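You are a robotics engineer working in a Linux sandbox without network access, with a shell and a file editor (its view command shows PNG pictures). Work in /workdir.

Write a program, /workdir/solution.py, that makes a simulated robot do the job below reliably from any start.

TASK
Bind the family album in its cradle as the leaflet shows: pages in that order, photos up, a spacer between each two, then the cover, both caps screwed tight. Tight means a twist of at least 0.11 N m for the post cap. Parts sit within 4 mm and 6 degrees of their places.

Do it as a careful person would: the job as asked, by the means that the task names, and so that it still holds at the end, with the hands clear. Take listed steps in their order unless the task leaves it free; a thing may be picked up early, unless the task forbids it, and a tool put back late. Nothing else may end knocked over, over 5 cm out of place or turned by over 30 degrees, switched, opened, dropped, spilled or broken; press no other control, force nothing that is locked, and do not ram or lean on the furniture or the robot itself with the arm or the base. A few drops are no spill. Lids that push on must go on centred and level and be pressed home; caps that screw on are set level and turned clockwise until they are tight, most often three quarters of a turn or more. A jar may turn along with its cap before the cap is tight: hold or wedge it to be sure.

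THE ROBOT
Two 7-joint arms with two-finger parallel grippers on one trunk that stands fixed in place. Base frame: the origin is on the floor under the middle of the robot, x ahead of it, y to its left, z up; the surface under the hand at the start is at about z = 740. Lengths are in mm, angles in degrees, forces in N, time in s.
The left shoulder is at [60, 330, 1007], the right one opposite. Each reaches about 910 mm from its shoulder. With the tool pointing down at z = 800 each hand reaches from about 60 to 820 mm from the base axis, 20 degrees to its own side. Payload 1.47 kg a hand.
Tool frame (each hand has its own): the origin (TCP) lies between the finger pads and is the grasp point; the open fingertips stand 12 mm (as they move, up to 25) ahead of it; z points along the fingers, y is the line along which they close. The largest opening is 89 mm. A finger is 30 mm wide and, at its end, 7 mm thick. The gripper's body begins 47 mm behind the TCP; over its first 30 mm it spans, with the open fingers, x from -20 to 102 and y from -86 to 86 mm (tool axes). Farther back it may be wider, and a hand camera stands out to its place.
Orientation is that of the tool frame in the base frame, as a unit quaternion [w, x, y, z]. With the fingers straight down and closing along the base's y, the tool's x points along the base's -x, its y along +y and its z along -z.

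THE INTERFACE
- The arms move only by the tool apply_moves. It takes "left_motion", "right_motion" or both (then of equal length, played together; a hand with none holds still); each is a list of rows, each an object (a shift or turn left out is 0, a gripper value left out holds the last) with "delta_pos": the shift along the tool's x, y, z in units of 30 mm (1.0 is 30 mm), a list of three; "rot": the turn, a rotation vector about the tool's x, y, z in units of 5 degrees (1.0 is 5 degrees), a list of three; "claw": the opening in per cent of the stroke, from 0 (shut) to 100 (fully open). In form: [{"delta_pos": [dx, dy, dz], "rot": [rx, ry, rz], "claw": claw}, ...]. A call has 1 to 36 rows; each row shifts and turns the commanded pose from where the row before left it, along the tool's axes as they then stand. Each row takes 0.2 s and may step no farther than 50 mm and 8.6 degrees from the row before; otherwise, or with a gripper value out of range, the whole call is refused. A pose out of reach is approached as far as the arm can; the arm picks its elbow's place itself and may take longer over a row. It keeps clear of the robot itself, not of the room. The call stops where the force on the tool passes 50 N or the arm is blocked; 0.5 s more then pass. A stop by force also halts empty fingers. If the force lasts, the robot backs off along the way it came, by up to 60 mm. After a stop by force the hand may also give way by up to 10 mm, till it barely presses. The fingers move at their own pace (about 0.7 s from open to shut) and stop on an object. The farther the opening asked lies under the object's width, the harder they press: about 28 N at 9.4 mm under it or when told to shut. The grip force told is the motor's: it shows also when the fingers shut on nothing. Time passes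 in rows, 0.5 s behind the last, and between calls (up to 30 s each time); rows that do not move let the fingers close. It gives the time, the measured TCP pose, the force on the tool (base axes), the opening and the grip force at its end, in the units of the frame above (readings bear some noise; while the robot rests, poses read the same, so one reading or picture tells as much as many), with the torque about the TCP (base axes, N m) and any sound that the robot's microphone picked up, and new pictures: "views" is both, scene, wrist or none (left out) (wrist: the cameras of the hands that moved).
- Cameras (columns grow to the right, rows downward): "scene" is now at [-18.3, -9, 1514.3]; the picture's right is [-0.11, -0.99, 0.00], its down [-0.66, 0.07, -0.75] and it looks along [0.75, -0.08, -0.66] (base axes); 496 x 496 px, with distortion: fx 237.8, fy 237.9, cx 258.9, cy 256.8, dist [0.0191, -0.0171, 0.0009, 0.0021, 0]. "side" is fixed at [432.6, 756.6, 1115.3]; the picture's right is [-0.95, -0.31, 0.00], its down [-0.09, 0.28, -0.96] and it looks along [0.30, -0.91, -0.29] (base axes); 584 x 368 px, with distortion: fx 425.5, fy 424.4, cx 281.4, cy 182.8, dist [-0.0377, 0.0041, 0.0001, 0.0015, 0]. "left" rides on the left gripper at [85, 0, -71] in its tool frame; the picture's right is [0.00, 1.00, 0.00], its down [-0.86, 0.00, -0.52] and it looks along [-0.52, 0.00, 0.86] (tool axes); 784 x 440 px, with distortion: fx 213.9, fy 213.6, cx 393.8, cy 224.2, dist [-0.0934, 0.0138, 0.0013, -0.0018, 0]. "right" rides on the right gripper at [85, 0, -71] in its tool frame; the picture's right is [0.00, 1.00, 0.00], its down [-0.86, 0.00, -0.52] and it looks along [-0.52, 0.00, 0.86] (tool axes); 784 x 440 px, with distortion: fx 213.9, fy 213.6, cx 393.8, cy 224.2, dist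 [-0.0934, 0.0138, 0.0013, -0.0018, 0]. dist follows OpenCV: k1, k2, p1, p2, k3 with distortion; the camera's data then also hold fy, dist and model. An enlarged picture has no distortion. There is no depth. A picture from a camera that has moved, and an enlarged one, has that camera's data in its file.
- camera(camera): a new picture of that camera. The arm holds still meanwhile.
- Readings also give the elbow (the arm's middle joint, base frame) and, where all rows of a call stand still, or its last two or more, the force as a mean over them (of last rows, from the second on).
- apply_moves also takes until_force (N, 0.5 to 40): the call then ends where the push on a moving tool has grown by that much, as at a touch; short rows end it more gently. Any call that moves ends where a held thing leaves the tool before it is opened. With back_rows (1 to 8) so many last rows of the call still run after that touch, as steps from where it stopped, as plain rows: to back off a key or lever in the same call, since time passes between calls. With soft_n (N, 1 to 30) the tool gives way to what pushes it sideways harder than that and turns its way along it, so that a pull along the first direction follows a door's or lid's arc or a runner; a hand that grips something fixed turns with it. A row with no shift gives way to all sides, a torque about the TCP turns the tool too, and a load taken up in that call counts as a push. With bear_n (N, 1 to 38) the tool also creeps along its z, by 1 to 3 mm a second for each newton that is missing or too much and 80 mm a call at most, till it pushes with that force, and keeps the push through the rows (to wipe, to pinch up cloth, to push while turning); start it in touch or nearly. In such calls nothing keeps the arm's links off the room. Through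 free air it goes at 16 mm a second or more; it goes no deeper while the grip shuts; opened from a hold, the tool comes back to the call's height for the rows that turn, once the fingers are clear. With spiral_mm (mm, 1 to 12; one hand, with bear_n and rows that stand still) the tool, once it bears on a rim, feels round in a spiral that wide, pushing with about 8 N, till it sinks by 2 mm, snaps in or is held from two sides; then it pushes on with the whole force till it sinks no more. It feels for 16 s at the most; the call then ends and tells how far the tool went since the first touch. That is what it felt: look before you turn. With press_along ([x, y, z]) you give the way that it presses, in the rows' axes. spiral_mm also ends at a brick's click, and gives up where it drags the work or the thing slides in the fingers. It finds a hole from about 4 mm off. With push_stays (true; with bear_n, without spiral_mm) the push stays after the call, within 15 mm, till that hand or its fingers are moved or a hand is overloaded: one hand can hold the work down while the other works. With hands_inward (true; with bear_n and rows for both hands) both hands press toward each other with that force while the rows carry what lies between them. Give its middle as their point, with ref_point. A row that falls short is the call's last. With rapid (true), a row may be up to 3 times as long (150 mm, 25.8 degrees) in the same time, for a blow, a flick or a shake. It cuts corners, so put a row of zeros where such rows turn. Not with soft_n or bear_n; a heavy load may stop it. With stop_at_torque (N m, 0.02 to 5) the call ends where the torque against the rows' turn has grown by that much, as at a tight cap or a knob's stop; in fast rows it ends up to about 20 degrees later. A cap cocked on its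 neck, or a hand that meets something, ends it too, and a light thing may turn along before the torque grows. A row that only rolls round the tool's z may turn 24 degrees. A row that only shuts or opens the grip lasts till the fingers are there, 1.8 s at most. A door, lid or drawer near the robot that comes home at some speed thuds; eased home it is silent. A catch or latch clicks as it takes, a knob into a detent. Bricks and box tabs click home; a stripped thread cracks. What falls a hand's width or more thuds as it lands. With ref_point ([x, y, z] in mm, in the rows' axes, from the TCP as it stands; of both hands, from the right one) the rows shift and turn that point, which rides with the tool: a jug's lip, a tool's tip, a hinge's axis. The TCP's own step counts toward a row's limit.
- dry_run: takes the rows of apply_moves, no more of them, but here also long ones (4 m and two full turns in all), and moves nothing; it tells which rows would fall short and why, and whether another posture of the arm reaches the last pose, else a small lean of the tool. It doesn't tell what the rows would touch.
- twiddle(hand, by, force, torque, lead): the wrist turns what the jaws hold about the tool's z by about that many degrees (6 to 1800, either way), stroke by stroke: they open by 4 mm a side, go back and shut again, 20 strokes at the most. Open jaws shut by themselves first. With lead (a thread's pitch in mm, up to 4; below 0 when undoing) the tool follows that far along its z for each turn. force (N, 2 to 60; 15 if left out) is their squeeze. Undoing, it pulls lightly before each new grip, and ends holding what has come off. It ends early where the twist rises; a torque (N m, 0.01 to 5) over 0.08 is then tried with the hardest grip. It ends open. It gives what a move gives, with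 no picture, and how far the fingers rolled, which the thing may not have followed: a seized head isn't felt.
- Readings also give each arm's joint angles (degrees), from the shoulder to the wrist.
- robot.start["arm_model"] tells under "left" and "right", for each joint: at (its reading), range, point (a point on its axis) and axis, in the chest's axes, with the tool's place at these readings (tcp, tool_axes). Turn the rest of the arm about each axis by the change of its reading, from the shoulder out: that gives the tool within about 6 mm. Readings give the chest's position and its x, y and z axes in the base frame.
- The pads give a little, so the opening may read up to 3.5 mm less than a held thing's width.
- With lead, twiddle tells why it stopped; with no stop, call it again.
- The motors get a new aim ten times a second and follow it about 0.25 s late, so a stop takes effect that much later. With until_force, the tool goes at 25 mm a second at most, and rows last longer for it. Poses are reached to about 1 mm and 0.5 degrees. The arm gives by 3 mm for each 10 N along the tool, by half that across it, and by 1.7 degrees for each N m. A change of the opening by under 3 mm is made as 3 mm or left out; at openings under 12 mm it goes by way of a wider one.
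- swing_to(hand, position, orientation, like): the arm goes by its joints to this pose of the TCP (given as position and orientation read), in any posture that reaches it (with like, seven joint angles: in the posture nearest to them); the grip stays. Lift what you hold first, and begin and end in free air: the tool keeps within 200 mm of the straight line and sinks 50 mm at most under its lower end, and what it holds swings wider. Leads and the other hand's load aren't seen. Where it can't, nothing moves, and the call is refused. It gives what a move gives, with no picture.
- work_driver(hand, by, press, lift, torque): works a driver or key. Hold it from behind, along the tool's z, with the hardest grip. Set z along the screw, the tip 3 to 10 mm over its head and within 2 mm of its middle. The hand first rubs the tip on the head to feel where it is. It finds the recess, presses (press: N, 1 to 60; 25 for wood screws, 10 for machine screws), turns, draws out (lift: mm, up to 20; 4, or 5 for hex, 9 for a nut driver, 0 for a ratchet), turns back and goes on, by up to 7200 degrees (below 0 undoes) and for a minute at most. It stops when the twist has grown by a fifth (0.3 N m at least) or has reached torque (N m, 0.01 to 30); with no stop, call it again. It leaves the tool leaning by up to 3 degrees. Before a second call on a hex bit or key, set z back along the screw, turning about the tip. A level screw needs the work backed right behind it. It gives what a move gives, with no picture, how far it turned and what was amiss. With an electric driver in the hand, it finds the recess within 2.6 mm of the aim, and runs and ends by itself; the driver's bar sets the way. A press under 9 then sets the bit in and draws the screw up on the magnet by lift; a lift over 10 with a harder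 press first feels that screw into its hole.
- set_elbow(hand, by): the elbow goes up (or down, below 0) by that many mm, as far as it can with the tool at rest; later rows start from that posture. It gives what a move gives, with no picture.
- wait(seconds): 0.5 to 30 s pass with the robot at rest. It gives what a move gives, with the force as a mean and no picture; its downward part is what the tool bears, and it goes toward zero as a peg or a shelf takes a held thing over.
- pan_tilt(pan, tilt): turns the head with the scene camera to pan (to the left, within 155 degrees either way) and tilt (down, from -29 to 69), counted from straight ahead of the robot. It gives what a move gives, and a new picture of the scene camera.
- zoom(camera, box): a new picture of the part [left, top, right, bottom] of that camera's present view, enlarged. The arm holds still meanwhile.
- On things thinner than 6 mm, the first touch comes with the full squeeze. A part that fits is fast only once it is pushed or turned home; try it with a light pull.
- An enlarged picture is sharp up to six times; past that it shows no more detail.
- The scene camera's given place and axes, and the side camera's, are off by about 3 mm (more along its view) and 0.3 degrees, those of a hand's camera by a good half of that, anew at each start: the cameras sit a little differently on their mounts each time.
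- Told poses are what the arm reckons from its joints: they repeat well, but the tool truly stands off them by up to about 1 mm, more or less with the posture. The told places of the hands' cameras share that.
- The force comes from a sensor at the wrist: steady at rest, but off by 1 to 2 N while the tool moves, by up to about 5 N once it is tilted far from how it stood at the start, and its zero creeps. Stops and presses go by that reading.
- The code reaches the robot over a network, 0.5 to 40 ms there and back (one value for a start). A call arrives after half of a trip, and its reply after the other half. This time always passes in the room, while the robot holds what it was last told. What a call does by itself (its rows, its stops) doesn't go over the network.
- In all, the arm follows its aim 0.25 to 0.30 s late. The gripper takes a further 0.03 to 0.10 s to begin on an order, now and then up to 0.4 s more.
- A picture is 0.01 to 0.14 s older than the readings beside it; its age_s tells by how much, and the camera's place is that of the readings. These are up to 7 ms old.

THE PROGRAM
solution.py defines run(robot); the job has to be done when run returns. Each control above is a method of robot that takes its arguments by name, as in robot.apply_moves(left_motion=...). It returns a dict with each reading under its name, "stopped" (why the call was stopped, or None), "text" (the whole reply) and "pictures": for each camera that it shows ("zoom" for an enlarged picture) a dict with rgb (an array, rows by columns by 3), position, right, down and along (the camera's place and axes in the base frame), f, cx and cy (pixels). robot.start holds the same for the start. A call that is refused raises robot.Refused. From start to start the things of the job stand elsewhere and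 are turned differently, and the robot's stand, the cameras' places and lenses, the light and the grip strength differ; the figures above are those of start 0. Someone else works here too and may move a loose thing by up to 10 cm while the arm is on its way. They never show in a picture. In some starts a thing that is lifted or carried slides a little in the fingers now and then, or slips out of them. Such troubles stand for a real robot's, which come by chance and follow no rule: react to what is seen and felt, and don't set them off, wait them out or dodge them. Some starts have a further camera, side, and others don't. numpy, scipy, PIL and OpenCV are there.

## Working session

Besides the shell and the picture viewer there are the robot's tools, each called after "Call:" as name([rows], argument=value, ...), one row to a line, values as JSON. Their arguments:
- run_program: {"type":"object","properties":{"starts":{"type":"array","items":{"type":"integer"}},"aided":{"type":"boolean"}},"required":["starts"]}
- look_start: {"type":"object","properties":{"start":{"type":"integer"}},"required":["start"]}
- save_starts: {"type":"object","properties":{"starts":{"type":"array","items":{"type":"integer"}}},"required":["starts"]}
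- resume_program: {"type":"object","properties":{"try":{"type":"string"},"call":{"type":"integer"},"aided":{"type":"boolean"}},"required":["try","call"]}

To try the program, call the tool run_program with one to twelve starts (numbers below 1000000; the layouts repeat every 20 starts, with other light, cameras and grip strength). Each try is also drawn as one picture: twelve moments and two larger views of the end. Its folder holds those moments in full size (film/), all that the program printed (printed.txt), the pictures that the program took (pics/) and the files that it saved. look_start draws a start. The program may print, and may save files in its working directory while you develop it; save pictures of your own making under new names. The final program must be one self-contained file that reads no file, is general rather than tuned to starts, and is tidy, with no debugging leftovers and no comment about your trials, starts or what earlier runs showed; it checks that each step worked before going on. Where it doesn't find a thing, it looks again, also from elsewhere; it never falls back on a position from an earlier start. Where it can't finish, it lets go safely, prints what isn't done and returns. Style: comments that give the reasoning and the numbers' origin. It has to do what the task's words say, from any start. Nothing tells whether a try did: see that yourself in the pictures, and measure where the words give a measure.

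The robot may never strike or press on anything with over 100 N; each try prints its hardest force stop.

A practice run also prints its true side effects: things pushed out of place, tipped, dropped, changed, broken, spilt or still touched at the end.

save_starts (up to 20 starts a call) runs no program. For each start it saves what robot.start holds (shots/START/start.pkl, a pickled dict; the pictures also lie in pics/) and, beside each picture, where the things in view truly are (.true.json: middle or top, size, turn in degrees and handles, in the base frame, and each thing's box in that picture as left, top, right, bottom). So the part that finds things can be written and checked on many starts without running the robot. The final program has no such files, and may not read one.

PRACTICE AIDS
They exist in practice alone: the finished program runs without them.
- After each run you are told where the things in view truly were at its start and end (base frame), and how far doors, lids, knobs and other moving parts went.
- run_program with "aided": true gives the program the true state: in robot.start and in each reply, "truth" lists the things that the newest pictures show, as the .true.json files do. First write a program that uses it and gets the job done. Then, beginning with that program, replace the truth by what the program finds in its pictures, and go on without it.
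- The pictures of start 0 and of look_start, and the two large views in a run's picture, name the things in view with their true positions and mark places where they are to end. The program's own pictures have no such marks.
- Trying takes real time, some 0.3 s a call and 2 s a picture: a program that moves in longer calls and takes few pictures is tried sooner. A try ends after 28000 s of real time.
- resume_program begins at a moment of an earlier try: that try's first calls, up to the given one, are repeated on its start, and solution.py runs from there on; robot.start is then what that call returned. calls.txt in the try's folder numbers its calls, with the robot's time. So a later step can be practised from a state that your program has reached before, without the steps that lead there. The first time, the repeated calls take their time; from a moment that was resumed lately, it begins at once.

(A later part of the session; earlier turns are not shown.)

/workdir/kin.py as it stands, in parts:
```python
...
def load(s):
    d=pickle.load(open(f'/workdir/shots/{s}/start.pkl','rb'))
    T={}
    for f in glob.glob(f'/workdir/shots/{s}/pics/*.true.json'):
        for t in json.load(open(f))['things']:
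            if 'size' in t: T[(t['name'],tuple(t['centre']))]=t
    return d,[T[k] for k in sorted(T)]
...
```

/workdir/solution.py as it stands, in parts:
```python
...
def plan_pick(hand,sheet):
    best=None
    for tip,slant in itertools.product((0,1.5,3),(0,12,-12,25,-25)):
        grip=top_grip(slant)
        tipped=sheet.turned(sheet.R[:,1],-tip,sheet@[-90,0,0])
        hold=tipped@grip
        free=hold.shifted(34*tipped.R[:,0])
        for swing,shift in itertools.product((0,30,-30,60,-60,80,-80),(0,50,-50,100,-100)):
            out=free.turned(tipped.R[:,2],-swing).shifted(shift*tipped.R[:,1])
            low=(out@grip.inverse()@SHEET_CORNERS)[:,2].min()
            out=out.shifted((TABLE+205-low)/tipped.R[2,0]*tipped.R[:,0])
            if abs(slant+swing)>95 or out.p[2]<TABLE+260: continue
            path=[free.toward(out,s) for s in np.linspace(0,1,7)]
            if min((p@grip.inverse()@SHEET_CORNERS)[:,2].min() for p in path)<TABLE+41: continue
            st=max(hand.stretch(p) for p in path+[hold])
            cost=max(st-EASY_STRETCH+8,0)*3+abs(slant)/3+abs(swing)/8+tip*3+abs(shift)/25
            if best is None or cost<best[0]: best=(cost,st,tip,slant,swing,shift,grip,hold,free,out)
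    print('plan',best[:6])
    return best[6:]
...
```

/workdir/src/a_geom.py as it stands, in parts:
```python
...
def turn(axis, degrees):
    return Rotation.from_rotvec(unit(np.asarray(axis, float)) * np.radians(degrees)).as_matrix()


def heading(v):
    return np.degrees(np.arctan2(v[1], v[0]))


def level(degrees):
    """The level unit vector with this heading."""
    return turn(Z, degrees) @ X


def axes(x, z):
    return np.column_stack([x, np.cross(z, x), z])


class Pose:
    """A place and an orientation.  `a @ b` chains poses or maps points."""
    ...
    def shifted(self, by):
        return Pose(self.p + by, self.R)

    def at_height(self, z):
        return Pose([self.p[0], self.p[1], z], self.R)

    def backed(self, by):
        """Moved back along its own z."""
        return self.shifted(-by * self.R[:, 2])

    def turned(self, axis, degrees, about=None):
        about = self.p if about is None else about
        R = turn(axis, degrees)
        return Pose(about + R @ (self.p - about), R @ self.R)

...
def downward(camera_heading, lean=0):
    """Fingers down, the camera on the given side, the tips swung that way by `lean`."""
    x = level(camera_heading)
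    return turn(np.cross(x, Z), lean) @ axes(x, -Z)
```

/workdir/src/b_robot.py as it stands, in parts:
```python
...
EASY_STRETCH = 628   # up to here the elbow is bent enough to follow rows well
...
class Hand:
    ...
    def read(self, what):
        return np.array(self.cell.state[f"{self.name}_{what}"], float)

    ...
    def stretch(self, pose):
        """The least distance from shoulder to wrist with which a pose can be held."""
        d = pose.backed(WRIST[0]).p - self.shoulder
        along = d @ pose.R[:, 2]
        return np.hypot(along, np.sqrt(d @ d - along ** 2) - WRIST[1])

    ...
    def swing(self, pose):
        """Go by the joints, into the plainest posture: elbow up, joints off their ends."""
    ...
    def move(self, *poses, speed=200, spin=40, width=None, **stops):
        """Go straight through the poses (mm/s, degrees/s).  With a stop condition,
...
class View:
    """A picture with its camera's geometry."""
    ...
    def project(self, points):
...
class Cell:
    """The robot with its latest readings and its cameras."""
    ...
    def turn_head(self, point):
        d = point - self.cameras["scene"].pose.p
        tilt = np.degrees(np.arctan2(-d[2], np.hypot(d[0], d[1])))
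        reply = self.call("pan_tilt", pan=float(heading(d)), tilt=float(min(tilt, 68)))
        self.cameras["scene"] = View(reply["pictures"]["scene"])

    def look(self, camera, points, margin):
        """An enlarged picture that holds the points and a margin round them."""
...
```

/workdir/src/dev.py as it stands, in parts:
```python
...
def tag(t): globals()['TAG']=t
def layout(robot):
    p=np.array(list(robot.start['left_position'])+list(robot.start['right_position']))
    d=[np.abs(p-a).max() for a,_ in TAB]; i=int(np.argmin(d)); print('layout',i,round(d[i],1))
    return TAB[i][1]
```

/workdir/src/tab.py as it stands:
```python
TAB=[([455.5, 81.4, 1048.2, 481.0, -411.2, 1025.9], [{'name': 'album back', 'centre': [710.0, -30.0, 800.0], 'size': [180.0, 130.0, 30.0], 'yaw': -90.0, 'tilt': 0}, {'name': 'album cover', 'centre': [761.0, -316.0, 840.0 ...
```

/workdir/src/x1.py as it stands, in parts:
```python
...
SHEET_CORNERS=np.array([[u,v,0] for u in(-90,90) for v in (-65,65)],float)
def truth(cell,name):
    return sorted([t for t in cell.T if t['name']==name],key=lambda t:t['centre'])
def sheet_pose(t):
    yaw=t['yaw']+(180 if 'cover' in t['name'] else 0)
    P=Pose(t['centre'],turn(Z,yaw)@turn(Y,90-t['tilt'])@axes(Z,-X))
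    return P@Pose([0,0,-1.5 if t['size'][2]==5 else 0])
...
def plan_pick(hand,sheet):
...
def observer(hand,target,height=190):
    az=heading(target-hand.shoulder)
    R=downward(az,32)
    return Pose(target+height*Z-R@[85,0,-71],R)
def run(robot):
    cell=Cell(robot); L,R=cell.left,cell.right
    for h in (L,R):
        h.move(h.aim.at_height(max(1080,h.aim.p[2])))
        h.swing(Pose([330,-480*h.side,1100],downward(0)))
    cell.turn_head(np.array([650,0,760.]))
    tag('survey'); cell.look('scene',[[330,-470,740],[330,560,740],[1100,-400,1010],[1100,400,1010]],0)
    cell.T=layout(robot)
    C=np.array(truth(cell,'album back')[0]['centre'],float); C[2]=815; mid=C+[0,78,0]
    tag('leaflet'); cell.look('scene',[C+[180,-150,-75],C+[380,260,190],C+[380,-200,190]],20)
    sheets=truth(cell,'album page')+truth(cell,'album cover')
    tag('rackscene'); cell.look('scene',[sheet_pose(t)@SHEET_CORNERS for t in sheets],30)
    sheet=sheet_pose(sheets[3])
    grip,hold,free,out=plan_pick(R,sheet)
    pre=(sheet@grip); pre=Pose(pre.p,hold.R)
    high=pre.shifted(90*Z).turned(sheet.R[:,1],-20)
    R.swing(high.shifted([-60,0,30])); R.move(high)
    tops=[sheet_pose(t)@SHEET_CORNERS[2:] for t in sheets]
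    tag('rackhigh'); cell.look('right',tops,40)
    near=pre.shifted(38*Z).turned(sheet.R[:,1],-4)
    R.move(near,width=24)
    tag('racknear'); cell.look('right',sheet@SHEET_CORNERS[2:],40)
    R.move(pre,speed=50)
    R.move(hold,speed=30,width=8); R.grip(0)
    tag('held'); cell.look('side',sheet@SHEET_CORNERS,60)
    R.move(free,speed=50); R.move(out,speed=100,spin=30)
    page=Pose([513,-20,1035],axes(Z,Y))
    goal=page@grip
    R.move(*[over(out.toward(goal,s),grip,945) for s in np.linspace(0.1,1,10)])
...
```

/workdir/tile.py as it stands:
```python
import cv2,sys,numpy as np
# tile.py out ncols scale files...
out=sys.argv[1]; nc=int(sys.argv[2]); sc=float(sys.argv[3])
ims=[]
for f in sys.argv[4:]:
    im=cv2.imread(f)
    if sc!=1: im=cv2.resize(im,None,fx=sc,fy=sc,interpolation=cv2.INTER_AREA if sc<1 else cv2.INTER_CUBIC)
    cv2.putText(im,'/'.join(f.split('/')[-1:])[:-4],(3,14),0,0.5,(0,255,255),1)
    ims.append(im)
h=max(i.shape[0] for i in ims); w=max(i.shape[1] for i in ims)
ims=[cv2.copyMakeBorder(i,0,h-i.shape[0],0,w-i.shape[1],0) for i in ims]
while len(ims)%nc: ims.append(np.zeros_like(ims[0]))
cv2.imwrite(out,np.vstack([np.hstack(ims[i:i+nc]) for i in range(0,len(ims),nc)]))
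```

Call:
run_program(starts=[0], aided=true)

```text
start 0: the program crashed; ended at 16 s after 14 calls; force stops 0; side effects: album cover is still touched; picture: runs/010_start0/film.png
truly, at the start (base frame, mm): album page middle [642.0, -303.0, 840.0], turned -7.0 degrees; spacer strip middle [722.0, 285.0, 756.0], turned -90.0 degrees; album page middle [725.0, -312.0, 840.0], turned -7.0 degrees; spacer strip middle [722.0, 230.0, 756.0], turned -90.0 degrees; album page middle [600.0, -298.0, 840.0], turned -7.0 degrees; spacer strip middle [722.0, 175.0, 756.0], turned -90.0 degrees; album page middle [685.0, -307.0, 840.0], turned -7.0 degrees; album cover middle [761.0, -316.0, 840.0], turned 173.0 degrees; post cap middle [621.0, 265.0, 750.0], turned 124.0 degrees; post cap middle [632.0, 195.0, 750.0], turned 90.0 degrees; page rack middle [678.0, -307.0, 758.0], turned -97.0 degrees; album back middle [710.0, -30.0, 800.0], turned -90.0 degrees; binding cradle middle [710.0, -30.0, 765.0], turned -90.0 degrees; binding tray middle [700.0, 230.0, 747.0], turned -90.0 degrees
truly, at the end (base frame, mm): album page middle [642.0, -303.0, 840.0], turned -7.0 degrees; spacer strip middle [722.0, 285.0, 756.0], turned -90.0 degrees; album page middle [725.0, -312.0, 840.0], turned -7.0 degrees; spacer strip middle [722.0, 230.0, 756.0], turned -90.0 degrees; album page middle [600.0, -298.0, 840.0], turned -7.0 degrees; spacer strip middle [722.0, 175.0, 756.0], turned -90.0 degrees; album page middle [685.0, -307.0, 840.0], turned -7.0 degrees; album cover middle [762.0, -316.0, 840.0], turned -9.0 degrees; post cap middle [621.0, 265.0, 750.0], turned 124.0 degrees; post cap middle [632.0, 195.0, 750.0], turned 90.0 degrees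; page rack middle [678.0, -307.0, 758.0], turned -97.0 degrees; album back middle [710.0, -30.0, 800.0], turned -90.0 degrees; checked napkin middle [859.0, -634.0, 760.0], its own corners [[787.0, -585.0, 741.0], [828.0, -693.0, 741.0], [827.0, -670.0, 778.0], [915.0, -513.0, 743.0]], 22% lying open; binding cradle middle [710.0, -30.0, 765.0], turned -90.0 degrees
layout 0 0.0
plan (np.float64(34.15503765716104), np.float64(622.4405681079426), 3, 25, 60, 50)
Traceback (most recent call last):
  File "solution.py", line 388, in run
    R.move(pre,speed=50)
    ~~~~~~^^^^^^^^^^^^^^
  File "solution.py", line 217, in move
    self.arrive(part[-1][1], stopped)
    ~~~~~~~~~~~^^^^^^^^^^^^^^^^^^^^^^
  File "solution.py", line 224, in arrive
    raise Trouble(f"the {self.name} hand did not get to {goal.p.round()}: "
<run_path>.Trouble: the right hand did not get to [ 731. -348.  936.]: 12 mm and 1 degrees short
```

```bash
cd /workdir; cat runs/010_start0/log.txt; cd runs/010_start0; python ../../tile.py ../../v/a.png 2 1 002*.jpg 003*.jpg 004*.jpg 005*.jpg; tail -3 calls.txt | cut -c1-1500
```

```text
1 t1 l run:369<<module>:74 p[455.5, 81.4, 1079.5] q[29, -2, 3, 101, 0, 81, -148] F[-0.4, -0.3, -0.1] T[0.05, -0.07, 0.01] w88.8 g0   
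2 t4 l swing:190<run:370 p[329.9, 480.0, 1099.7] q[-29, -32, 0, 125, 0, 88, -29] F[-0.5, -0.1, -0.1] T[0.03, -0.06, 0.0] w88.8 g0 like[-31, -32, 2, 124, 1, 88, -30]  
3 t5 r run:369<<module>:74 p[480.3, -411.9, 1079.9] q[-58, -14, 41, 109, 9, 81, 161] F[-0.2, -0.1, -0.1] T[0.01, -0.04, 0.0] w88.8 g0   
4 t9 r swing:190<run:370 p[329.8, -480.3, 1100.1] q[-30, -33, 0, 125, 0, 88, -29] F[0.1, 0.2, 0.0] T[-0.04, 0.01, 0.0] w88.8 g0 like[-31, -32, 2, 124, 1, 88, -30]  
9 t13 r swing:190<run:382 p[670.6, -347.7, 1056.0] q[-17, 13, 8, 94, 28, 60, -108] F[0.7, 0.2, -0.5] T[0.0, 0.07, -0.01] w88.8 g0 like[-17, 13, 8, 94, 28, 60, -108]  
10 t14 r run:382<<module>:74 p[730.9, -347.9, 1025.9] q[-15, 26, 8, 80, 26, 59, -106] F[0.9, 0.2, -0.6] T[0.02, 0.08, 0.0] w88.8 g0   
12 t15 r run:386<<module>:74 p[730.3, -348.5, 975.1] q[-14, 42, 7, 60, 21, 78, -96] F[0.2, 0.7, -0.2] T[-0.07, 0.02, -0.02] w23.9 g0   
14 t16 r run:388<<module>:74 p[733.0, -349.0, 947.7] q[-14, 46, 7, 56, 20, 80, -96] F[0.5, 0.1, 12.2] T[-0.1, -0.27, -0.04] w23.9 g0   
12 15.0 s apply_moves
13 15.0 s zoom
14 16.4 s apply_moves
```

View /workdir/v/a.png

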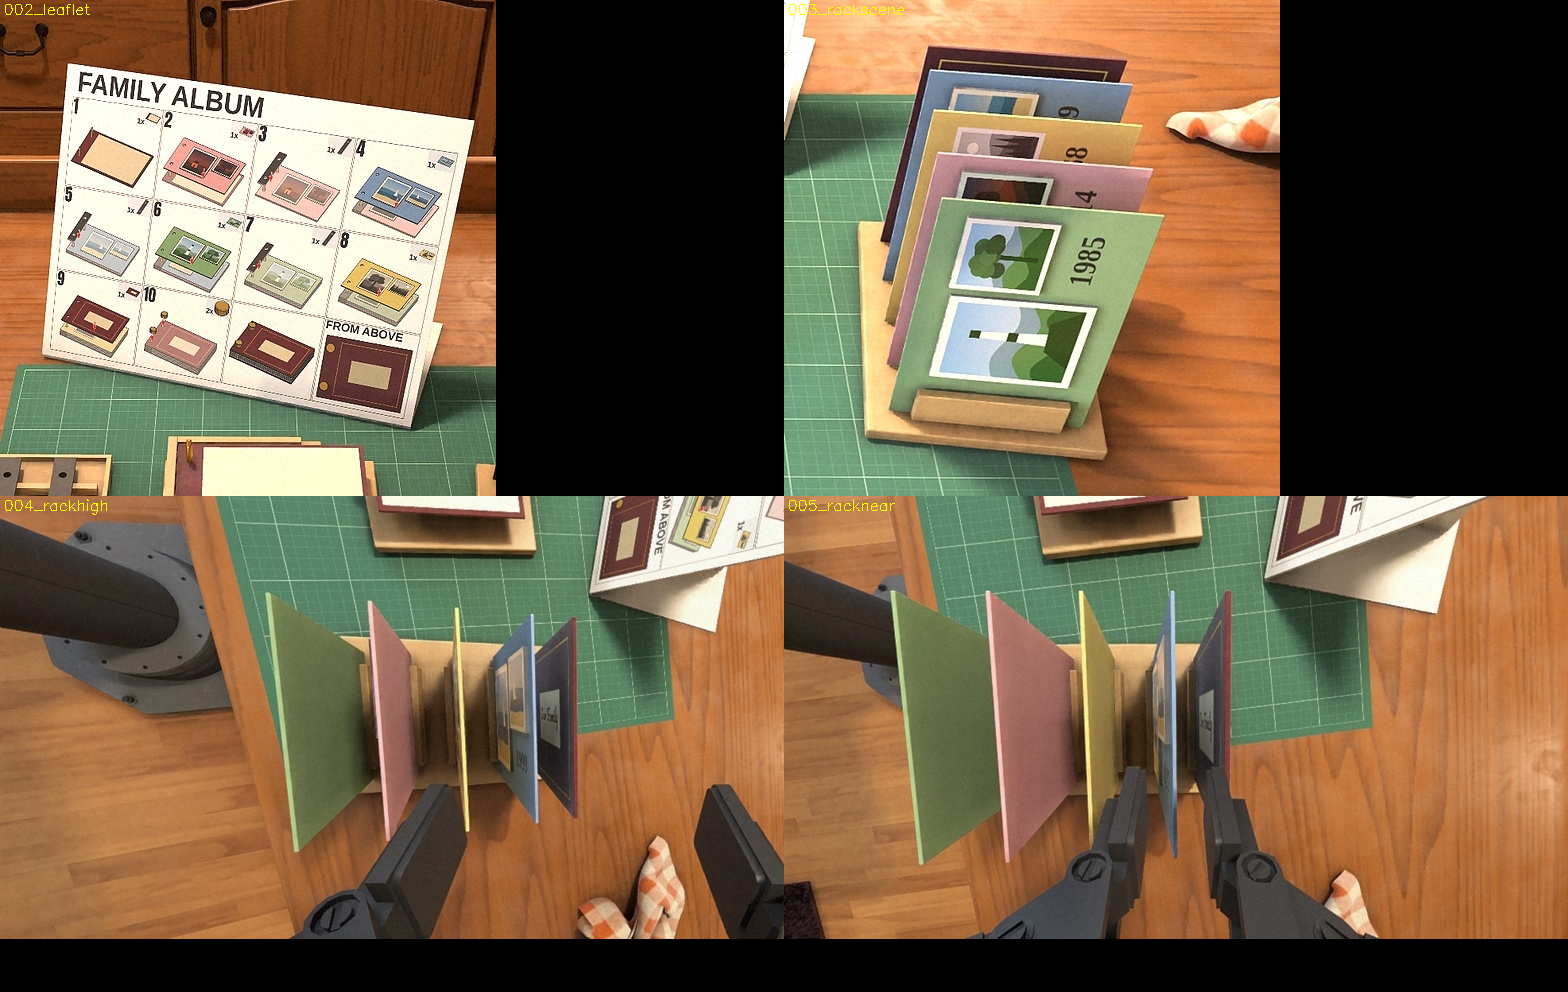

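```bash
cd /workdir; python - <<'E'
s=open('src/x1.py').read()
s=s.replace("pre=(sheet@grip); pre=Pose(pre.p,hold.R)","pre=(sheet@grip); pre=Pose(pre.p+3*sheet.R[:,2],hold.R)")
s=s.replace("R.move(near,width=24)","R.move(near,width=18)")
open('src/x1.py','w').write(s)
E
cat src/a_geom.py src/b_robot.py src/tab.py src/dev.py src/x1.py > solution.py
```

```text
(no output)
```

Call:
run_program(starts=[0], aided=true)

```text
start 0: the program ran to its end; ended at 47 s after 36 calls; force stops 0; side effects: album page blue is still touched; picture: runs/011_start0/film.png
truly, at the start (base frame, mm): album page middle [642.0, -303.0, 840.0], turned -7.0 degrees; spacer strip middle [722.0, 285.0, 756.0], turned -90.0 degrees; album page middle [725.0, -312.0, 840.0], turned -7.0 degrees; spacer strip middle [722.0, 230.0, 756.0], turned -90.0 degrees; album page middle [600.0, -298.0, 840.0], turned -7.0 degrees; spacer strip middle [722.0, 175.0, 756.0], turned -90.0 degrees; album page middle [685.0, -307.0, 840.0], turned -7.0 degrees; album cover middle [761.0, -316.0, 840.0], turned 173.0 degrees; post cap middle [621.0, 265.0, 750.0], turned 124.0 degrees; post cap middle [632.0, 195.0, 750.0], turned 90.0 degrees; page rack middle [678.0, -307.0, 758.0], turned -97.0 degrees; album back middle [710.0, -30.0, 800.0], turned -90.0 degrees; binding cradle middle [710.0, -30.0, 765.0], turned -90.0 degrees; binding tray middle [700.0, 230.0, 747.0], turned -90.0 degrees
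truly, at the end (base frame, mm): album page middle [642.0, -303.0, 840.0], turned -7.0 degrees; spacer strip middle [722.0, 285.0, 756.0], turned -90.0 degrees; album page middle [708.0, -25.0, 833.0], turned -87.0 degrees; spacer strip middle [722.0, 230.0, 756.0], turned -90.0 degrees; album page middle [600.0, -298.0, 840.0], turned -7.0 degrees; spacer strip middle [722.0, 175.0, 756.0], turned -90.0 degrees; album page middle [685.0, -307.0, 840.0], turned -7.0 degrees; album cover middle [761.0, -316.0, 840.0], turned 5.0 degrees; post cap middle [621.0, 265.0, 750.0], turned 124.0 degrees; post cap middle [632.0, 195.0, 750.0], turned 90.0 degrees; album back middle [710.0, -30.0, 800.0], turned -90.0 degrees; binding cradle middle [710.0, -30.0, 765.0], turned -90.0 degrees; page rack middle [678.0, -307.0, 758.0], turned -97.0 degrees; binding tray middle [700.0, 230.0, 747.0], turned -90.0 degrees; album leaflet middle [1003.0, -6.0, 873.0], turned -107.0 degrees
layout 0 0.0
plan (np.float64(34.15503765716104), np.float64(622.4405681079426), 3, 25, 60, 50)
```

```bash
cd /workdir; tail -n +7 runs/011_start0/log.txt; cd runs/011_start0; python ../../tile.py ../../v/a.png 2 1 006*.jpg 007*.jpg 008*.jpg 009*.jpg 010*.jpg 011*.jpg
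```

```text
12 t15 r run:386<<module>:74 p[727.6, -347.8, 976.7] q[-14, 41, 8, 62, 21, 77, -96] F[0.6, 1.1, 0.3] T[-0.14, 0.07, 0.0] w17.6 g0   
14 t16 r run:388<<module>:74 p[727.8, -347.5, 937.4] q[-14, 46, 8, 58, 20, 80, -95] F[0.4, 1.0, -0.5] T[-0.09, 0.05, 0.01] w17.6 g0   
15 t17 r run:389<<module>:74 p[720.7, -346.8, 937.4] q[-14, 44, 8, 62, 20, 78, -96] F[0.7, 1.0, -0.7] T[-0.07, 0.09, 0.02] w7.6 g0   
16 t18 r run:389<<module>:74 p[720.7, -346.7, 937.2] q[-14, 44, 8, 62, 20, 78, -96] F[0.8, 0.9, -0.7] T[-0.07, 0.04, 0.03] w2.0 g24   
18 t20 r run:391<<module>:74 p[721.9, -347.0, 971.2] q[-14, 44, 8, 56, 20, 83, -94] F[0.6, 1.2, -1.1] T[-0.11, 0.07, 0.02] w2.0 g24   
19 t22 r run:391<<module>:74 p[731.5, -297.8, 1064.5] q[-34, 53, 30, 60, 60, 89, -106] F[0.7, 4.8, -1.4] T[0.03, -0.03, 0.01] w2.0 g24   
20 t27 r run:394<<module>:74 p[477.1, -20.0, 1131.4] q[-49, -38, 68, 104, 28, 68, 16] F[0.7, -0.4, -0.4] T[0.07, 0.11, 0.0] w2.0 g25   
21 t30 l swing:190<run:397 p[376.3, 180.0, 1080.0] q[51, -62, -1, 177, -109, 55, -60] F[-1.0, 0.6, 1.0] T[0.02, 0.16, -0.08] w88.8 g0 like[52, -62, -1, 177, -109, 56, -60]  
22 t31 l run:397<<module>:74 p[376.1, -20.7, 1080.0] q[55, -11, 21, 143, -97, 76, -47] F[-1.3, -0.1, 0.7] T[0.01, 0.13, 0.0] w29.5 g0   
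24 t33 l run:399<<module>:74 p[446.0, -19.7, 1080.2] q[49, -7, 15, 138, -107, 70, -45] F[-1.0, 0.4, 1.2] T[0.01, 0.19, -0.06] w29.5 g0   
25 t34 l run:399<<module>:74 p[446.2, -20.0, 1080.2] q[49, -7, 15, 138, -107, 70, -45] F[-0.4, -1.1, 1.2] T[0.04, 0.19, -0.07] w2.0 g24   
27 t35 r run:401<<module>:74 p[477.7, -20.6, 1131.3] q[-50, -39, 68, 104, 29, 68, 16] F[0.4, -0.6, -0.1] T[0.09, 0.04, 0.01] w30.0 g0   
28 t37 r run:401<<module>:74 p[420.7, -189.6, 1138.3] q[-32, -49, 36, 127, 28, 70, -4] F[0.2, -0.2, -0.1] T[0.05, 0.03, 0.0] w88.8 g0   
29 t40 l run:404<<module>:74 p[643.1, -95.8, 999.9] q[46, 32, 2, 100, -122, 61, -123] F[-1.1, 0.3, 0.5] T[0.0, 0.13, -0.06] w2.0 g24   
30 t41 l run:404<<module>:74 p[643.2, -95.8, 877.6] q[48, 46, 1, 98, -125, 67, -112] F[-0.9, 0.2, 0.7] T[0.01, 0.14, -0.02] w2.0 g24   
31 t43 l run:404<<module>:74 p[642.8, -95.9, 837.5] q[49, 52, 1, 95, -126, 69, -110] F[-1.2, 0.4, 1.2] T[0.01, 0.22, -0.06] w2.0 g24   
32 t46 r run:405<<module>:74 p[679.3, 20.3, 898.5] q[-116, -42, 138, 93, 52, 29, -33] F[0.7, 0.1, -0.3] T[0.01, 0.06, -0.01] w88.8 g0   
35 t47 l run:408<<module>:74 p[643.3, -74.1, 837.4] q[48, 49, 0, 99, -128, 69, -107] F[-1.1, 0.0, 0.9] T[-0.01, 0.18, -0.01] w2.0 g24   
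```

View /workdir/v/a.png

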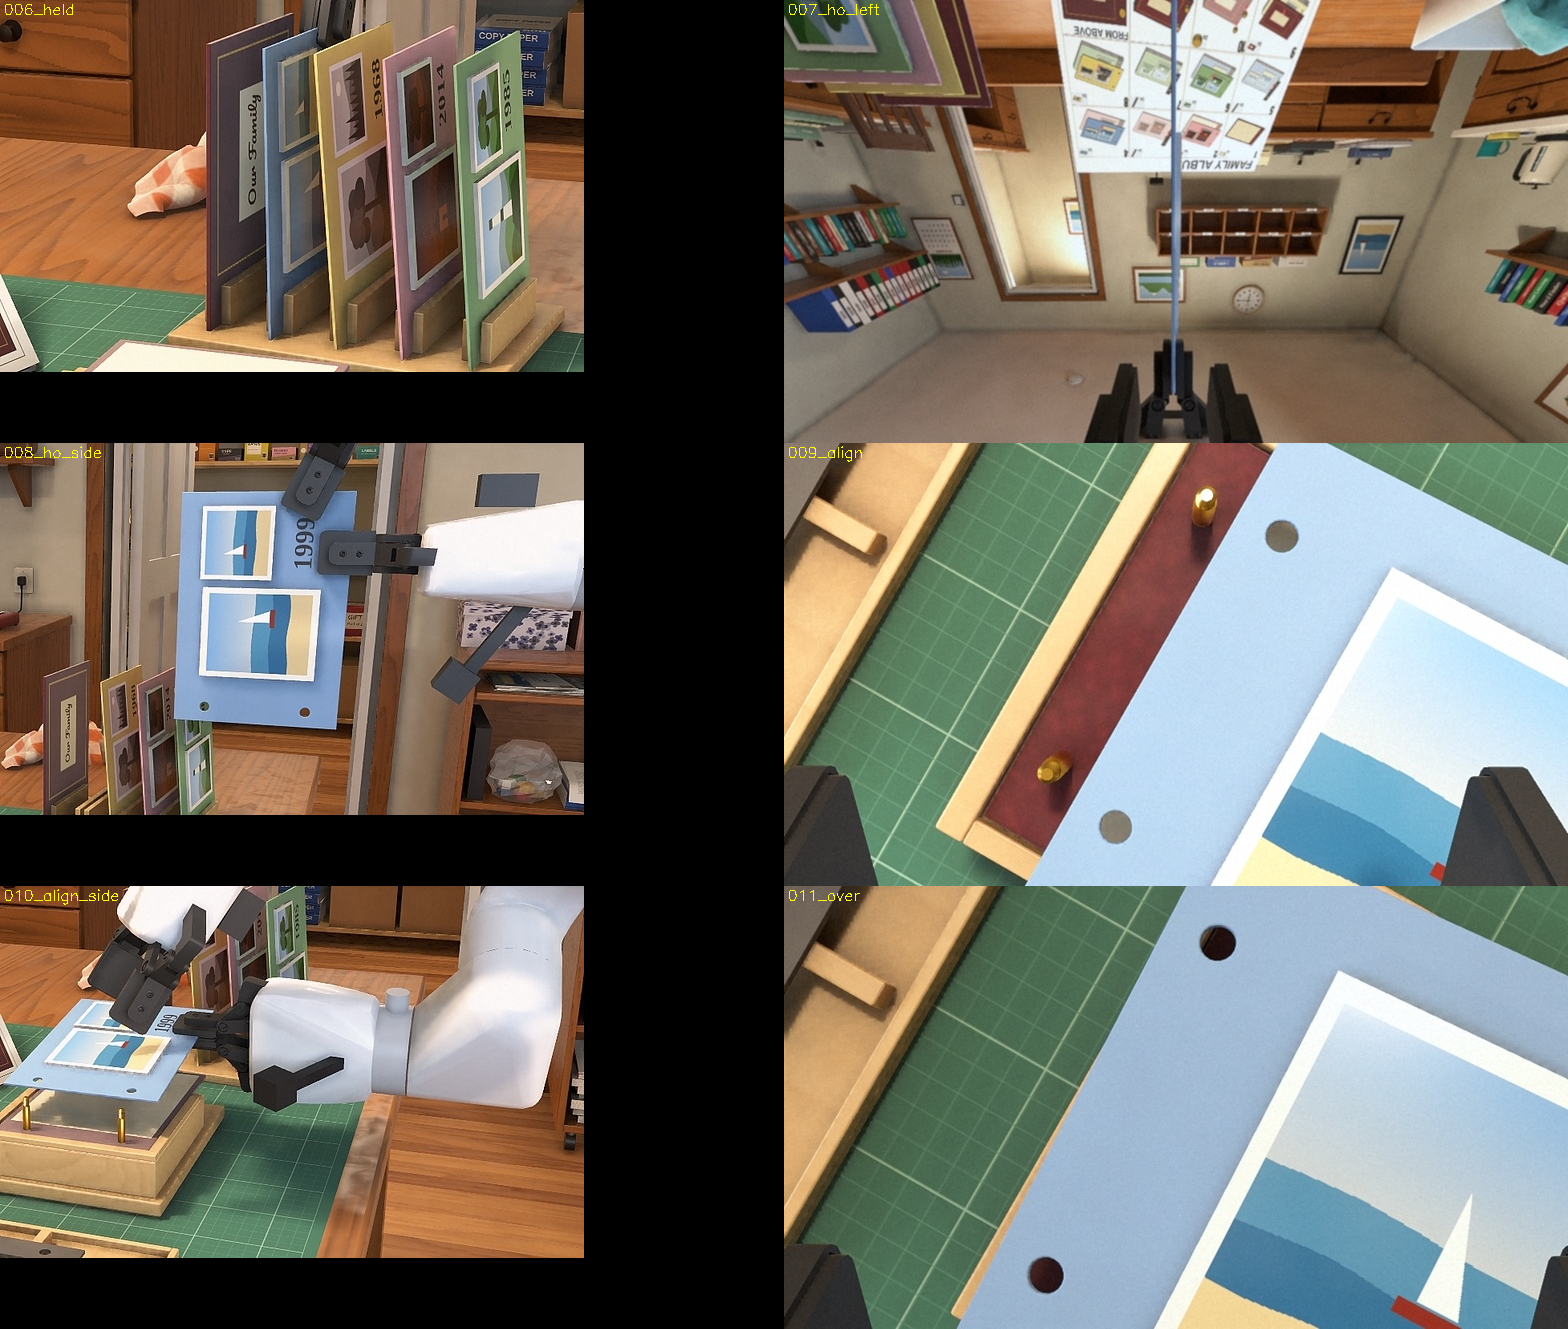

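```bash
cd /workdir; cat > off.py <<'E'
# offline helpers
import pickle,glob,sys
exec(open('/workdir/src/a_geom.py').read()); exec(open('/workdir/src/b_robot.py').read()); exec(open('/workdir/src/tab.py').read())
np.set_printoptions(precision=2,suppress=True,linewidth=170)
def ldv(f):
    d=pickle.load(open(f if f.endswith('.pkl') else glob.glob(f+'*.pkl')[0],'rb')); v=View(d['pic']); v.d=d; return v
def hp(v,h):
    s=v.d['state']; w,x,y,z=s[h+'_orientation']; return Pose(s[h+'_position'],Rotation.from_quat([x,y,z,w]).as_matrix())
def draw(v,polys=(),pts=(),sc=1,im=None):
    if im is None: im=cv2.resize(v.rgb[:,:,::-1],None,fx=sc,fy=sc,interpolation=cv2.INTER_CUBIC)
    for P in polys:
        cv2.polylines(im,[np.round(((v.project(P)+.5)*sc-.5)*16).astype(np.int32)],True,(0,255,0),1,cv2.LINE_AA,4)
    for p in pts:
        cv2.drawMarker(im,tuple(int(round(x)) for x in (v.project(p)+.5)*sc-.5),(255,0,255),cv2.MARKER_CROSS,9,1)
    return im
OUT=np.array([[-90,-65,0],[-90,65,0],[90,65,0],[90,-65,0.]])
E
python - <<'E'
from off import *
v=ldv('runs/011_start0/008'); page=Pose([513,-20,1035],axes(Z,Y))
cv2.imwrite('v/a.png',draw(v,[page@OUT],sc=2))
E
```

```text
(no output)
```

View /workdir/v/a.png

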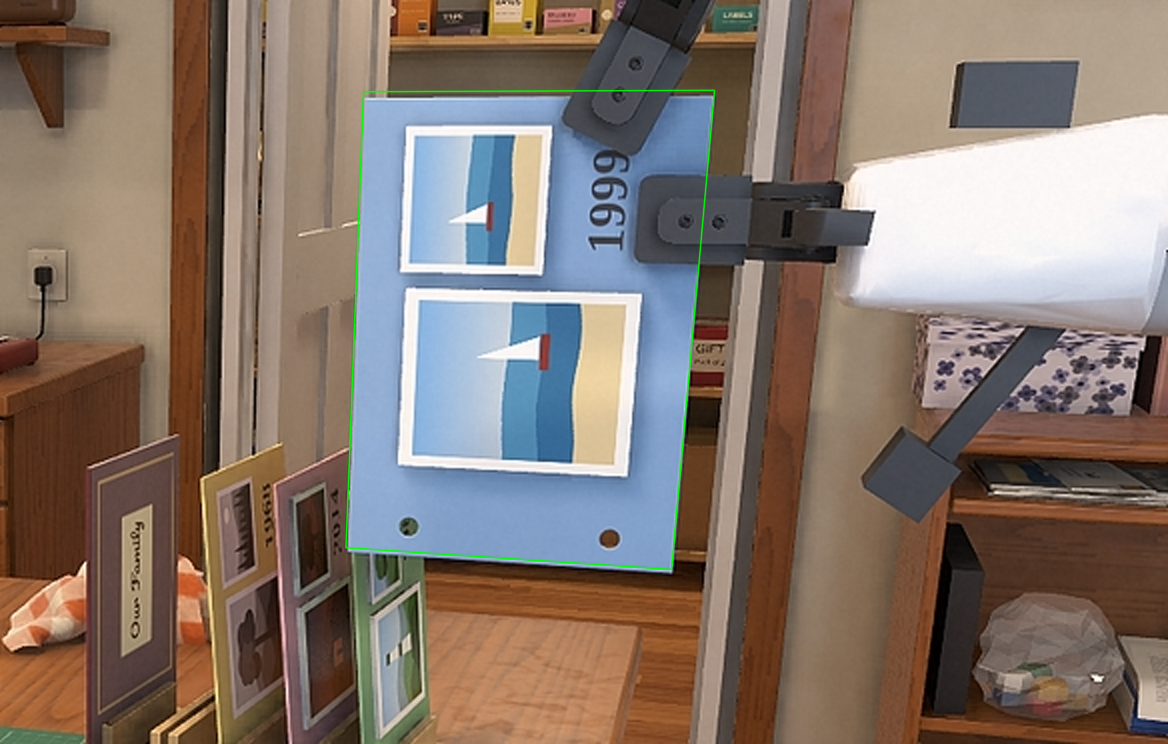

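View /workdir/runs/011_start0/film.png

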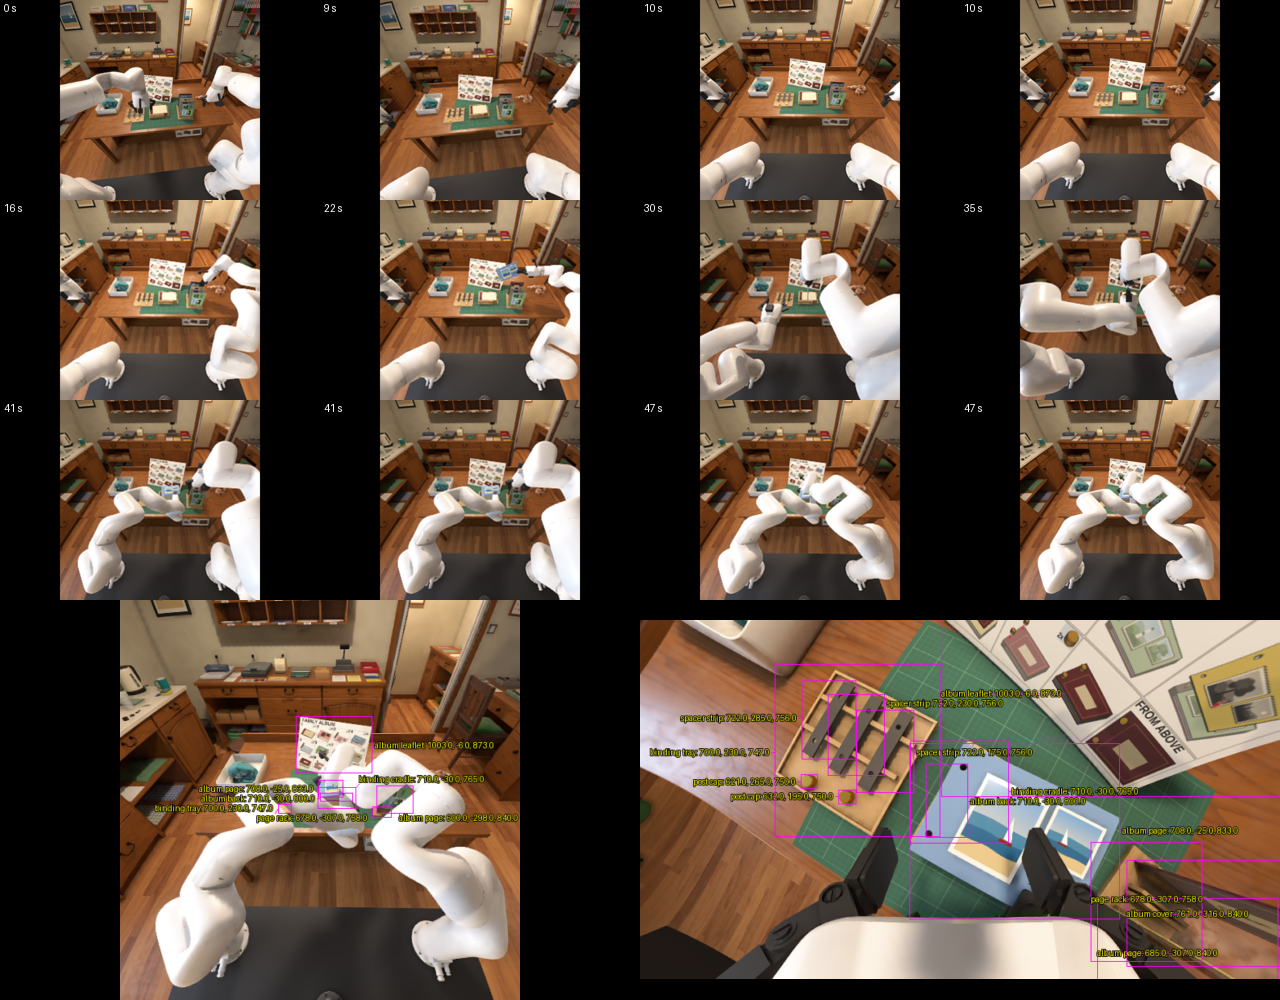

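```bash
cd /workdir; python - <<'E'
s=open('src/x1.py').read()
i=s.index('def run(robot)')
open('src/x0.py','w').write(s[:i])
open('src/x2.py','w').write('''
def upright(hand,point,roll,z_extra=0):
    az=heading(point-hand.shoulder)
    for lean in range(0,40,2):
        R=downward(az,lean)
        if hand.stretch(Pose(point,R).backed(z_extra))<EASY_STRETCH-8: break
    return Pose(point,R@turn(Z,roll)).backed(z_extra)
def run(robot):
    cell=Cell(robot); L,R=cell.left,cell.right
    cell.T=layout(robot); _pk.dump(cell.T,open('T.pkl','wb'))
    for h in (L,R):
        h.move(h.aim.at_height(max(1080,h.aim.p[2])))
        h.swing(Pose([330,-480*h.side,1100],downward(0)))
    cell.turn_head(np.array([650,0,800.]))
    tag('survey'); cell.look('scene',[[400,-520,740],[400,540,740],[1100,-400,1010],[1100,400,1010]],0)
    C=np.array(truth(cell,'album back')[0]['centre'],float); C[2]=815; mid=C+[0,78,0]
    tag('leaflet'); cell.look('scene',[C+[180,-150,-75],C+[380,260,190],C+[380,-200,190]],20)
    sheets=truth(cell,'album page')+truth(cell,'album cover')
    tag('rackscene'); cell.look('scene',[sheet_pose(t)@SHEET_CORNERS for t in sheets],30)
    small=np.array([t['centre'] for t in truth(cell,'spacer strip')+truth(cell,'post cap')],float)
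    tag('trayscene'); cell.look('scene',small,110)
    posts=[mid+[40,0,0],mid+[-40,0,0]]
    # left camera over the tray
    t=small.mean(0); L.move(observer(L,t,260)); tag('tray'); cell.look('left',small,70)
    s=np.array(truth(cell,'spacer strip')[1]['centre'],float); yaw=truth(cell,'spacer strip')[1]['yaw']+90
    L.move(Pose(s+[0,0,60]-45*level(yaw),downward(yaw)),width=40); tag('strip'); cell.look('left',[s+65*level(yaw),s-65*level(yaw)],25)
    for c in truth(cell,'post cap'):
        c=np.array(c['centre'],float); L.move(Pose(c+[-45,0,75],downward(0))); tag('cap'); cell.look('left',c,35)
    L.move(L.aim.at_height(900),width=89)
    for roll in (80,0,-80):
        L.move(upright(L,mid,roll,70),spin=40); tag('cal'); cell.look('left',posts,14)
    L.move(L.aim.shifted([-60,0,100])); L.swing(Pose([330,480,1100],downward(0)))
    sheet=sheet_pose(sheets[1])
    grip,hold,free,out=plan_pick(R,sheet)
    pre=(sheet@grip); pre=Pose(pre.p,hold.R)
    high=pre.shifted(90*Z).turned(sheet.R[:,1],-20)
    R.swing(high.shifted([-60,0,30])); R.move(high)
    tops=[sheet_pose(t)@SHEET_CORNERS[2:] for t in sheets]
    tag('rackhigh'); cell.look('right',tops,20)
    R.move(pre.shifted(45*Z).turned(sheet.R[:,1],-4),width=18)
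    tag('racknear'); cell.look('right',sheet@SHEET_CORNERS[2:],25)
    ob=observer(R,mid+[0,-11,0]); R.move(R.aim.shifted([-40,0,40]),ob.at_height(1020),ob,width=89)
    tag('posts'); cell.look('right',posts,25)
''')
E
cat src/a_geom.py src/b_robot.py src/tab.py src/dev.py src/x0.py src/x2.py > solution.py
```

```text
(no output)
```

Call:
run_program(starts=[20,33,22,28], aided=true)

```text
start 20: the program ran to its end; ended at 38 s after 33 calls; force stops 0; side effects: none; picture: runs/012_start20/film.png
truly, at the start (base frame, mm): album page middle [642.0, -302.0, 840.0], turned -7.0 degrees; spacer strip middle [722.0, 285.0, 756.0], turned -90.0 degrees; album page middle [725.0, -312.0, 840.0], turned -7.0 degrees; spacer strip middle [722.0, 230.0, 756.0], turned -90.0 degrees; album page middle [600.0, -298.0, 840.0], turned -7.0 degrees; spacer strip middle [722.0, 175.0, 756.0], turned -90.0 degrees; album page middle [685.0, -307.0, 840.0], turned -7.0 degrees; album cover middle [761.0, -316.0, 840.0], turned 173.0 degrees; post cap middle [621.0, 265.0, 750.0], turned 124.0 degrees; post cap middle [632.0, 195.0, 750.0], turned 90.0 degrees; album back middle [710.0, -30.0, 800.0], turned -90.0 degrees; binding cradle middle [710.0, -30.0, 765.0], turned -90.0 degrees; page rack middle [678.0, -306.0, 758.0], turned -97.0 degrees; binding tray middle [700.0, 230.0, 747.0], turned -90.0 degrees
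truly, at the end (base frame, mm): album page middle [642.0, -302.0, 840.0], turned -7.0 degrees; spacer strip middle [722.0, 285.0, 756.0], turned -90.0 degrees; album page middle [725.0, -312.0, 840.0], turned -7.0 degrees; spacer strip middle [722.0, 230.0, 756.0], turned -90.0 degrees; album page middle [600.0, -298.0, 840.0], turned -7.0 degrees; spacer strip middle [722.0, 175.0, 756.0], turned -90.0 degrees; album page middle [685.0, -307.0, 840.0], turned -7.0 degrees; album cover middle [761.0, -316.0, 840.0], turned 173.0 degrees; post cap middle [621.0, 265.0, 750.0], turned 124.0 degrees; post cap middle [632.0, 195.0, 750.0], turned 90.0 degrees; album back middle [710.0, -30.0, 800.0], turned -90.0 degrees; binding cradle middle [710.0, -30.0, 765.0], turned -90.0 degrees; binding tray middle [700.0, 230.0, 747.0], turned -90.0 degrees; page rack middle [678.0, -306.0, 758.0], turned -97.0 degrees
layout 15 49.9
plan (0.0, np.float64(546.4658180469384), 0, 0, 0, 0)

start 33: the program ran to its end; ended at 38 s after 33 calls; force stops 0; side effects: none; picture: runs/012_start33/film.png
truly, at the start (base frame, mm): album page middle [627.0, -202.0, 840.0], turned 3.0 degrees; spacer strip middle [784.0, 367.0, 756.0], turned -114.0 degrees; album page middle [711.0, -198.0, 840.0], turned 3.0 degrees; spacer strip middle [762.0, 316.0, 756.0], turned -114.0 degrees; album page middle [585.0, -204.0, 840.0], turned 3.0 degrees; spacer strip middle [740.0, 266.0, 756.0], turned -114.0 degrees; album page middle [670.0, -200.0, 840.0], turned 3.0 degrees; album cover middle [746.0, -196.0, 840.0], turned -178.0 degrees; post cap middle [693.0, 385.0, 750.0], turned 66.0 degrees; post cap middle [665.0, 321.0, 750.0], turned 66.0 degrees
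truly, at the end (base frame, mm): album page middle [627.0, -202.0, 840.0], turned 3.0 degrees; spacer strip middle [784.0, 367.0, 756.0], turned -114.0 degrees; album page middle [711.0, -198.0, 840.0], turned 3.0 degrees; spacer strip middle [762.0, 316.0, 756.0], turned -114.0 degrees; album page middle [585.0, -204.0, 840.0], turned 3.0 degrees; spacer strip middle [740.0, 266.0, 756.0], turned -114.0 degrees; album page middle [670.0, -200.0, 840.0], turned 3.0 degrees; album cover middle [746.0, -196.0, 840.0], turned -178.0 degrees; post cap middle [693.0, 385.0, 750.0], turned 66.0 degrees; post cap middle [665.0, 321.0, 750.0], turned 66.0 degrees; album back middle [710.0, 70.0, 800.0], turned -90.0 degrees; binding cradle middle [710.0, 70.0, 765.0], turned -90.0 degrees; binding tray middle [742.0, 325.0, 747.0], turned -114.0 degrees; page rack middle [663.0, -200.0, 758.0], turned -87.0 degrees
layout 11 378.6
plan (0.0, np.float64(562.8201959634071), 0, 0, 0, 0)

start 22: the program ran to its end; ended at 36 s after 33 calls; force stops 0; side effects: none; picture: runs/012_start22/film.png
truly, at the start (base frame, mm): album page middle [430.0, -271.0, 840.0], turned -9.0 degrees; spacer strip middle [522.0, 335.0, 756.0], turned -90.0 degrees; album page middle [513.0, -285.0, 840.0], turned -9.0 degrees; spacer strip middle [522.0, 280.0, 756.0], turned -90.0 degrees; album page middle [389.0, -264.0, 840.0], turned -9.0 degrees; spacer strip middle [522.0, 225.0, 756.0], turned -90.0 degrees; album page middle [473.0, -278.0, 840.0], turned -9.0 degrees; album cover middle [548.0, -291.0, 840.0], turned 170.0 degrees; post cap middle [432.0, 315.0, 750.0], turned 90.0 degrees; post cap middle [432.0, 245.0, 750.0], turned 90.0 degrees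; album back middle [510.0, 20.0, 800.0], turned -90.0 degrees; binding cradle middle [510.0, 20.0, 765.0], turned -90.0 degrees; page rack middle [466.0, -277.0, 758.0], turned -99.0 degrees; album leaflet middle [790.0, 53.0, 873.0], turned -106.0 degrees; binding tray middle [500.0, 280.0, 747.0], turned -90.0 degrees
truly, at the end (base frame, mm): album page middle [430.0, -271.0, 840.0], turned -9.0 degrees; spacer strip middle [522.0, 335.0, 756.0], turned -90.0 degrees; album page middle [513.0, -285.0, 840.0], turned -9.0 degrees; spacer strip middle [522.0, 280.0, 756.0], turned -90.0 degrees; album page middle [389.0, -264.0, 840.0], turned -9.0 degrees; spacer strip middle [522.0, 225.0, 756.0], turned -90.0 degrees; album page middle [473.0, -278.0, 840.0], turned -9.0 degrees; album cover middle [548.0, -291.0, 840.0], turned 170.0 degrees; post cap middle [432.0, 315.0, 750.0], turned 90.0 degrees; post cap middle [432.0, 245.0, 750.0], turned 90.0 degrees; album back middle [510.0, 20.0, 800.0], turned -90.0 degrees; binding cradle middle [510.0, 20.0, 765.0], turned -90.0 degrees; binding tray middle [500.0, 280.0, 747.0], turned -90.0 degrees; album leaflet middle [790.0, 53.0, 873.0], turned -106.0 degrees; page rack middle [466.0, -277.0, 758.0], turned -99.0 degrees
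layout 2 45.4
plan (0.0, np.float64(504.6991624524147), 0, 0, 0, 0)

start 28: the program ran to its end; ended at 37 s after 33 calls; force stops 0; side effects: none; picture: runs/012_start28/film.png
truly, at the start (base frame, mm): album page middle [579.0, -292.0, 840.0], turned 25.0 degrees; spacer strip middle [710.0, 329.0, 756.0], turned -99.0 degrees; album page middle [656.0, -257.0, 840.0], turned 25.0 degrees; spacer strip middle [701.0, 275.0, 756.0], turned -99.0 degrees; album page middle [541.0, -310.0, 840.0], turned 25.0 degrees; spacer strip middle [692.0, 220.0, 756.0], turned -99.0 degrees; album page middle [619.0, -274.0, 840.0], turned 25.0 degrees; album cover middle [688.0, -242.0, 840.0], turned -156.0 degrees; post cap middle [618.0, 323.0, 750.0], turned 81.0 degrees; post cap middle [607.0, 254.0, 750.0], turned 81.0 degrees; page rack middle [612.0, -277.0, 758.0], turned -65.0 degrees; album back middle [660.0, 20.0, 800.0], turned -90.0 degrees; binding cradle middle [660.0, 20.0, 765.0], turned -90.0 degrees; binding tray middle [679.0, 278.0, 747.0], turned -99.0 degrees
truly, at the end (base frame, mm): album page middle [579.0, -292.0, 840.0], turned 25.0 degrees; spacer strip middle [710.0, 329.0, 756.0], turned -99.0 degrees; album page middle [656.0, -257.0, 840.0], turned 25.0 degrees; spacer strip middle [701.0, 275.0, 756.0], turned -99.0 degrees; album page middle [541.0, -310.0, 840.0], turned 25.0 degrees; spacer strip middle [692.0, 220.0, 756.0], turned -99.0 degrees; album page middle [619.0, -274.0, 840.0], turned 25.0 degrees; album cover middle [688.0, -242.0, 840.0], turned -156.0 degrees; post cap middle [618.0, 323.0, 750.0], turned 81.0 degrees; post cap middle [607.0, 254.0, 750.0], turned 81.0 degrees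; album back middle [660.0, 20.0, 800.0], turned -90.0 degrees; binding cradle middle [660.0, 20.0, 765.0], turned -90.0 degrees; binding tray middle [679.0, 278.0, 747.0], turned -99.0 degrees; page rack middle [612.0, -277.0, 758.0], turned -65.0 degrees; album leaflet middle [951.0, 89.0, 873.0], turned -101.0 degrees
layout 15 50.9
plan (0.0, np.float64(546.5470767339667), 0, 0, 0, 0)
```

```bash
cd /workdir; python - <<'E'
s=open('src/dev.py').read()
i=s.index('def layout')
s=s[:i]+'''def layout(robot):
    seen=[t for t in robot.start['truth'] if t['name'].startswith(('album page','album cover','spacer'))]
    d=[np.mean([min(np.abs(np.array(t['centre'])-u['centre']).max() for u in T) for t in seen]) for _,T in TAB]
    i=int(np.argmin(d)); print('layout',i,round(d[i],1)); assert d[i]<3
    return TAB[i][1]
'''
open('src/dev.py','w').write(s)
E
sed -i "s/print('plan',best\[:6\])//" src/x0.py
cat src/a_geom.py src/b_robot.py src/tab.py src/dev.py src/x0.py src/x2.py > solution.py; rm -rf runs/012_start{20,33,28}
```

```text
(no output)
```

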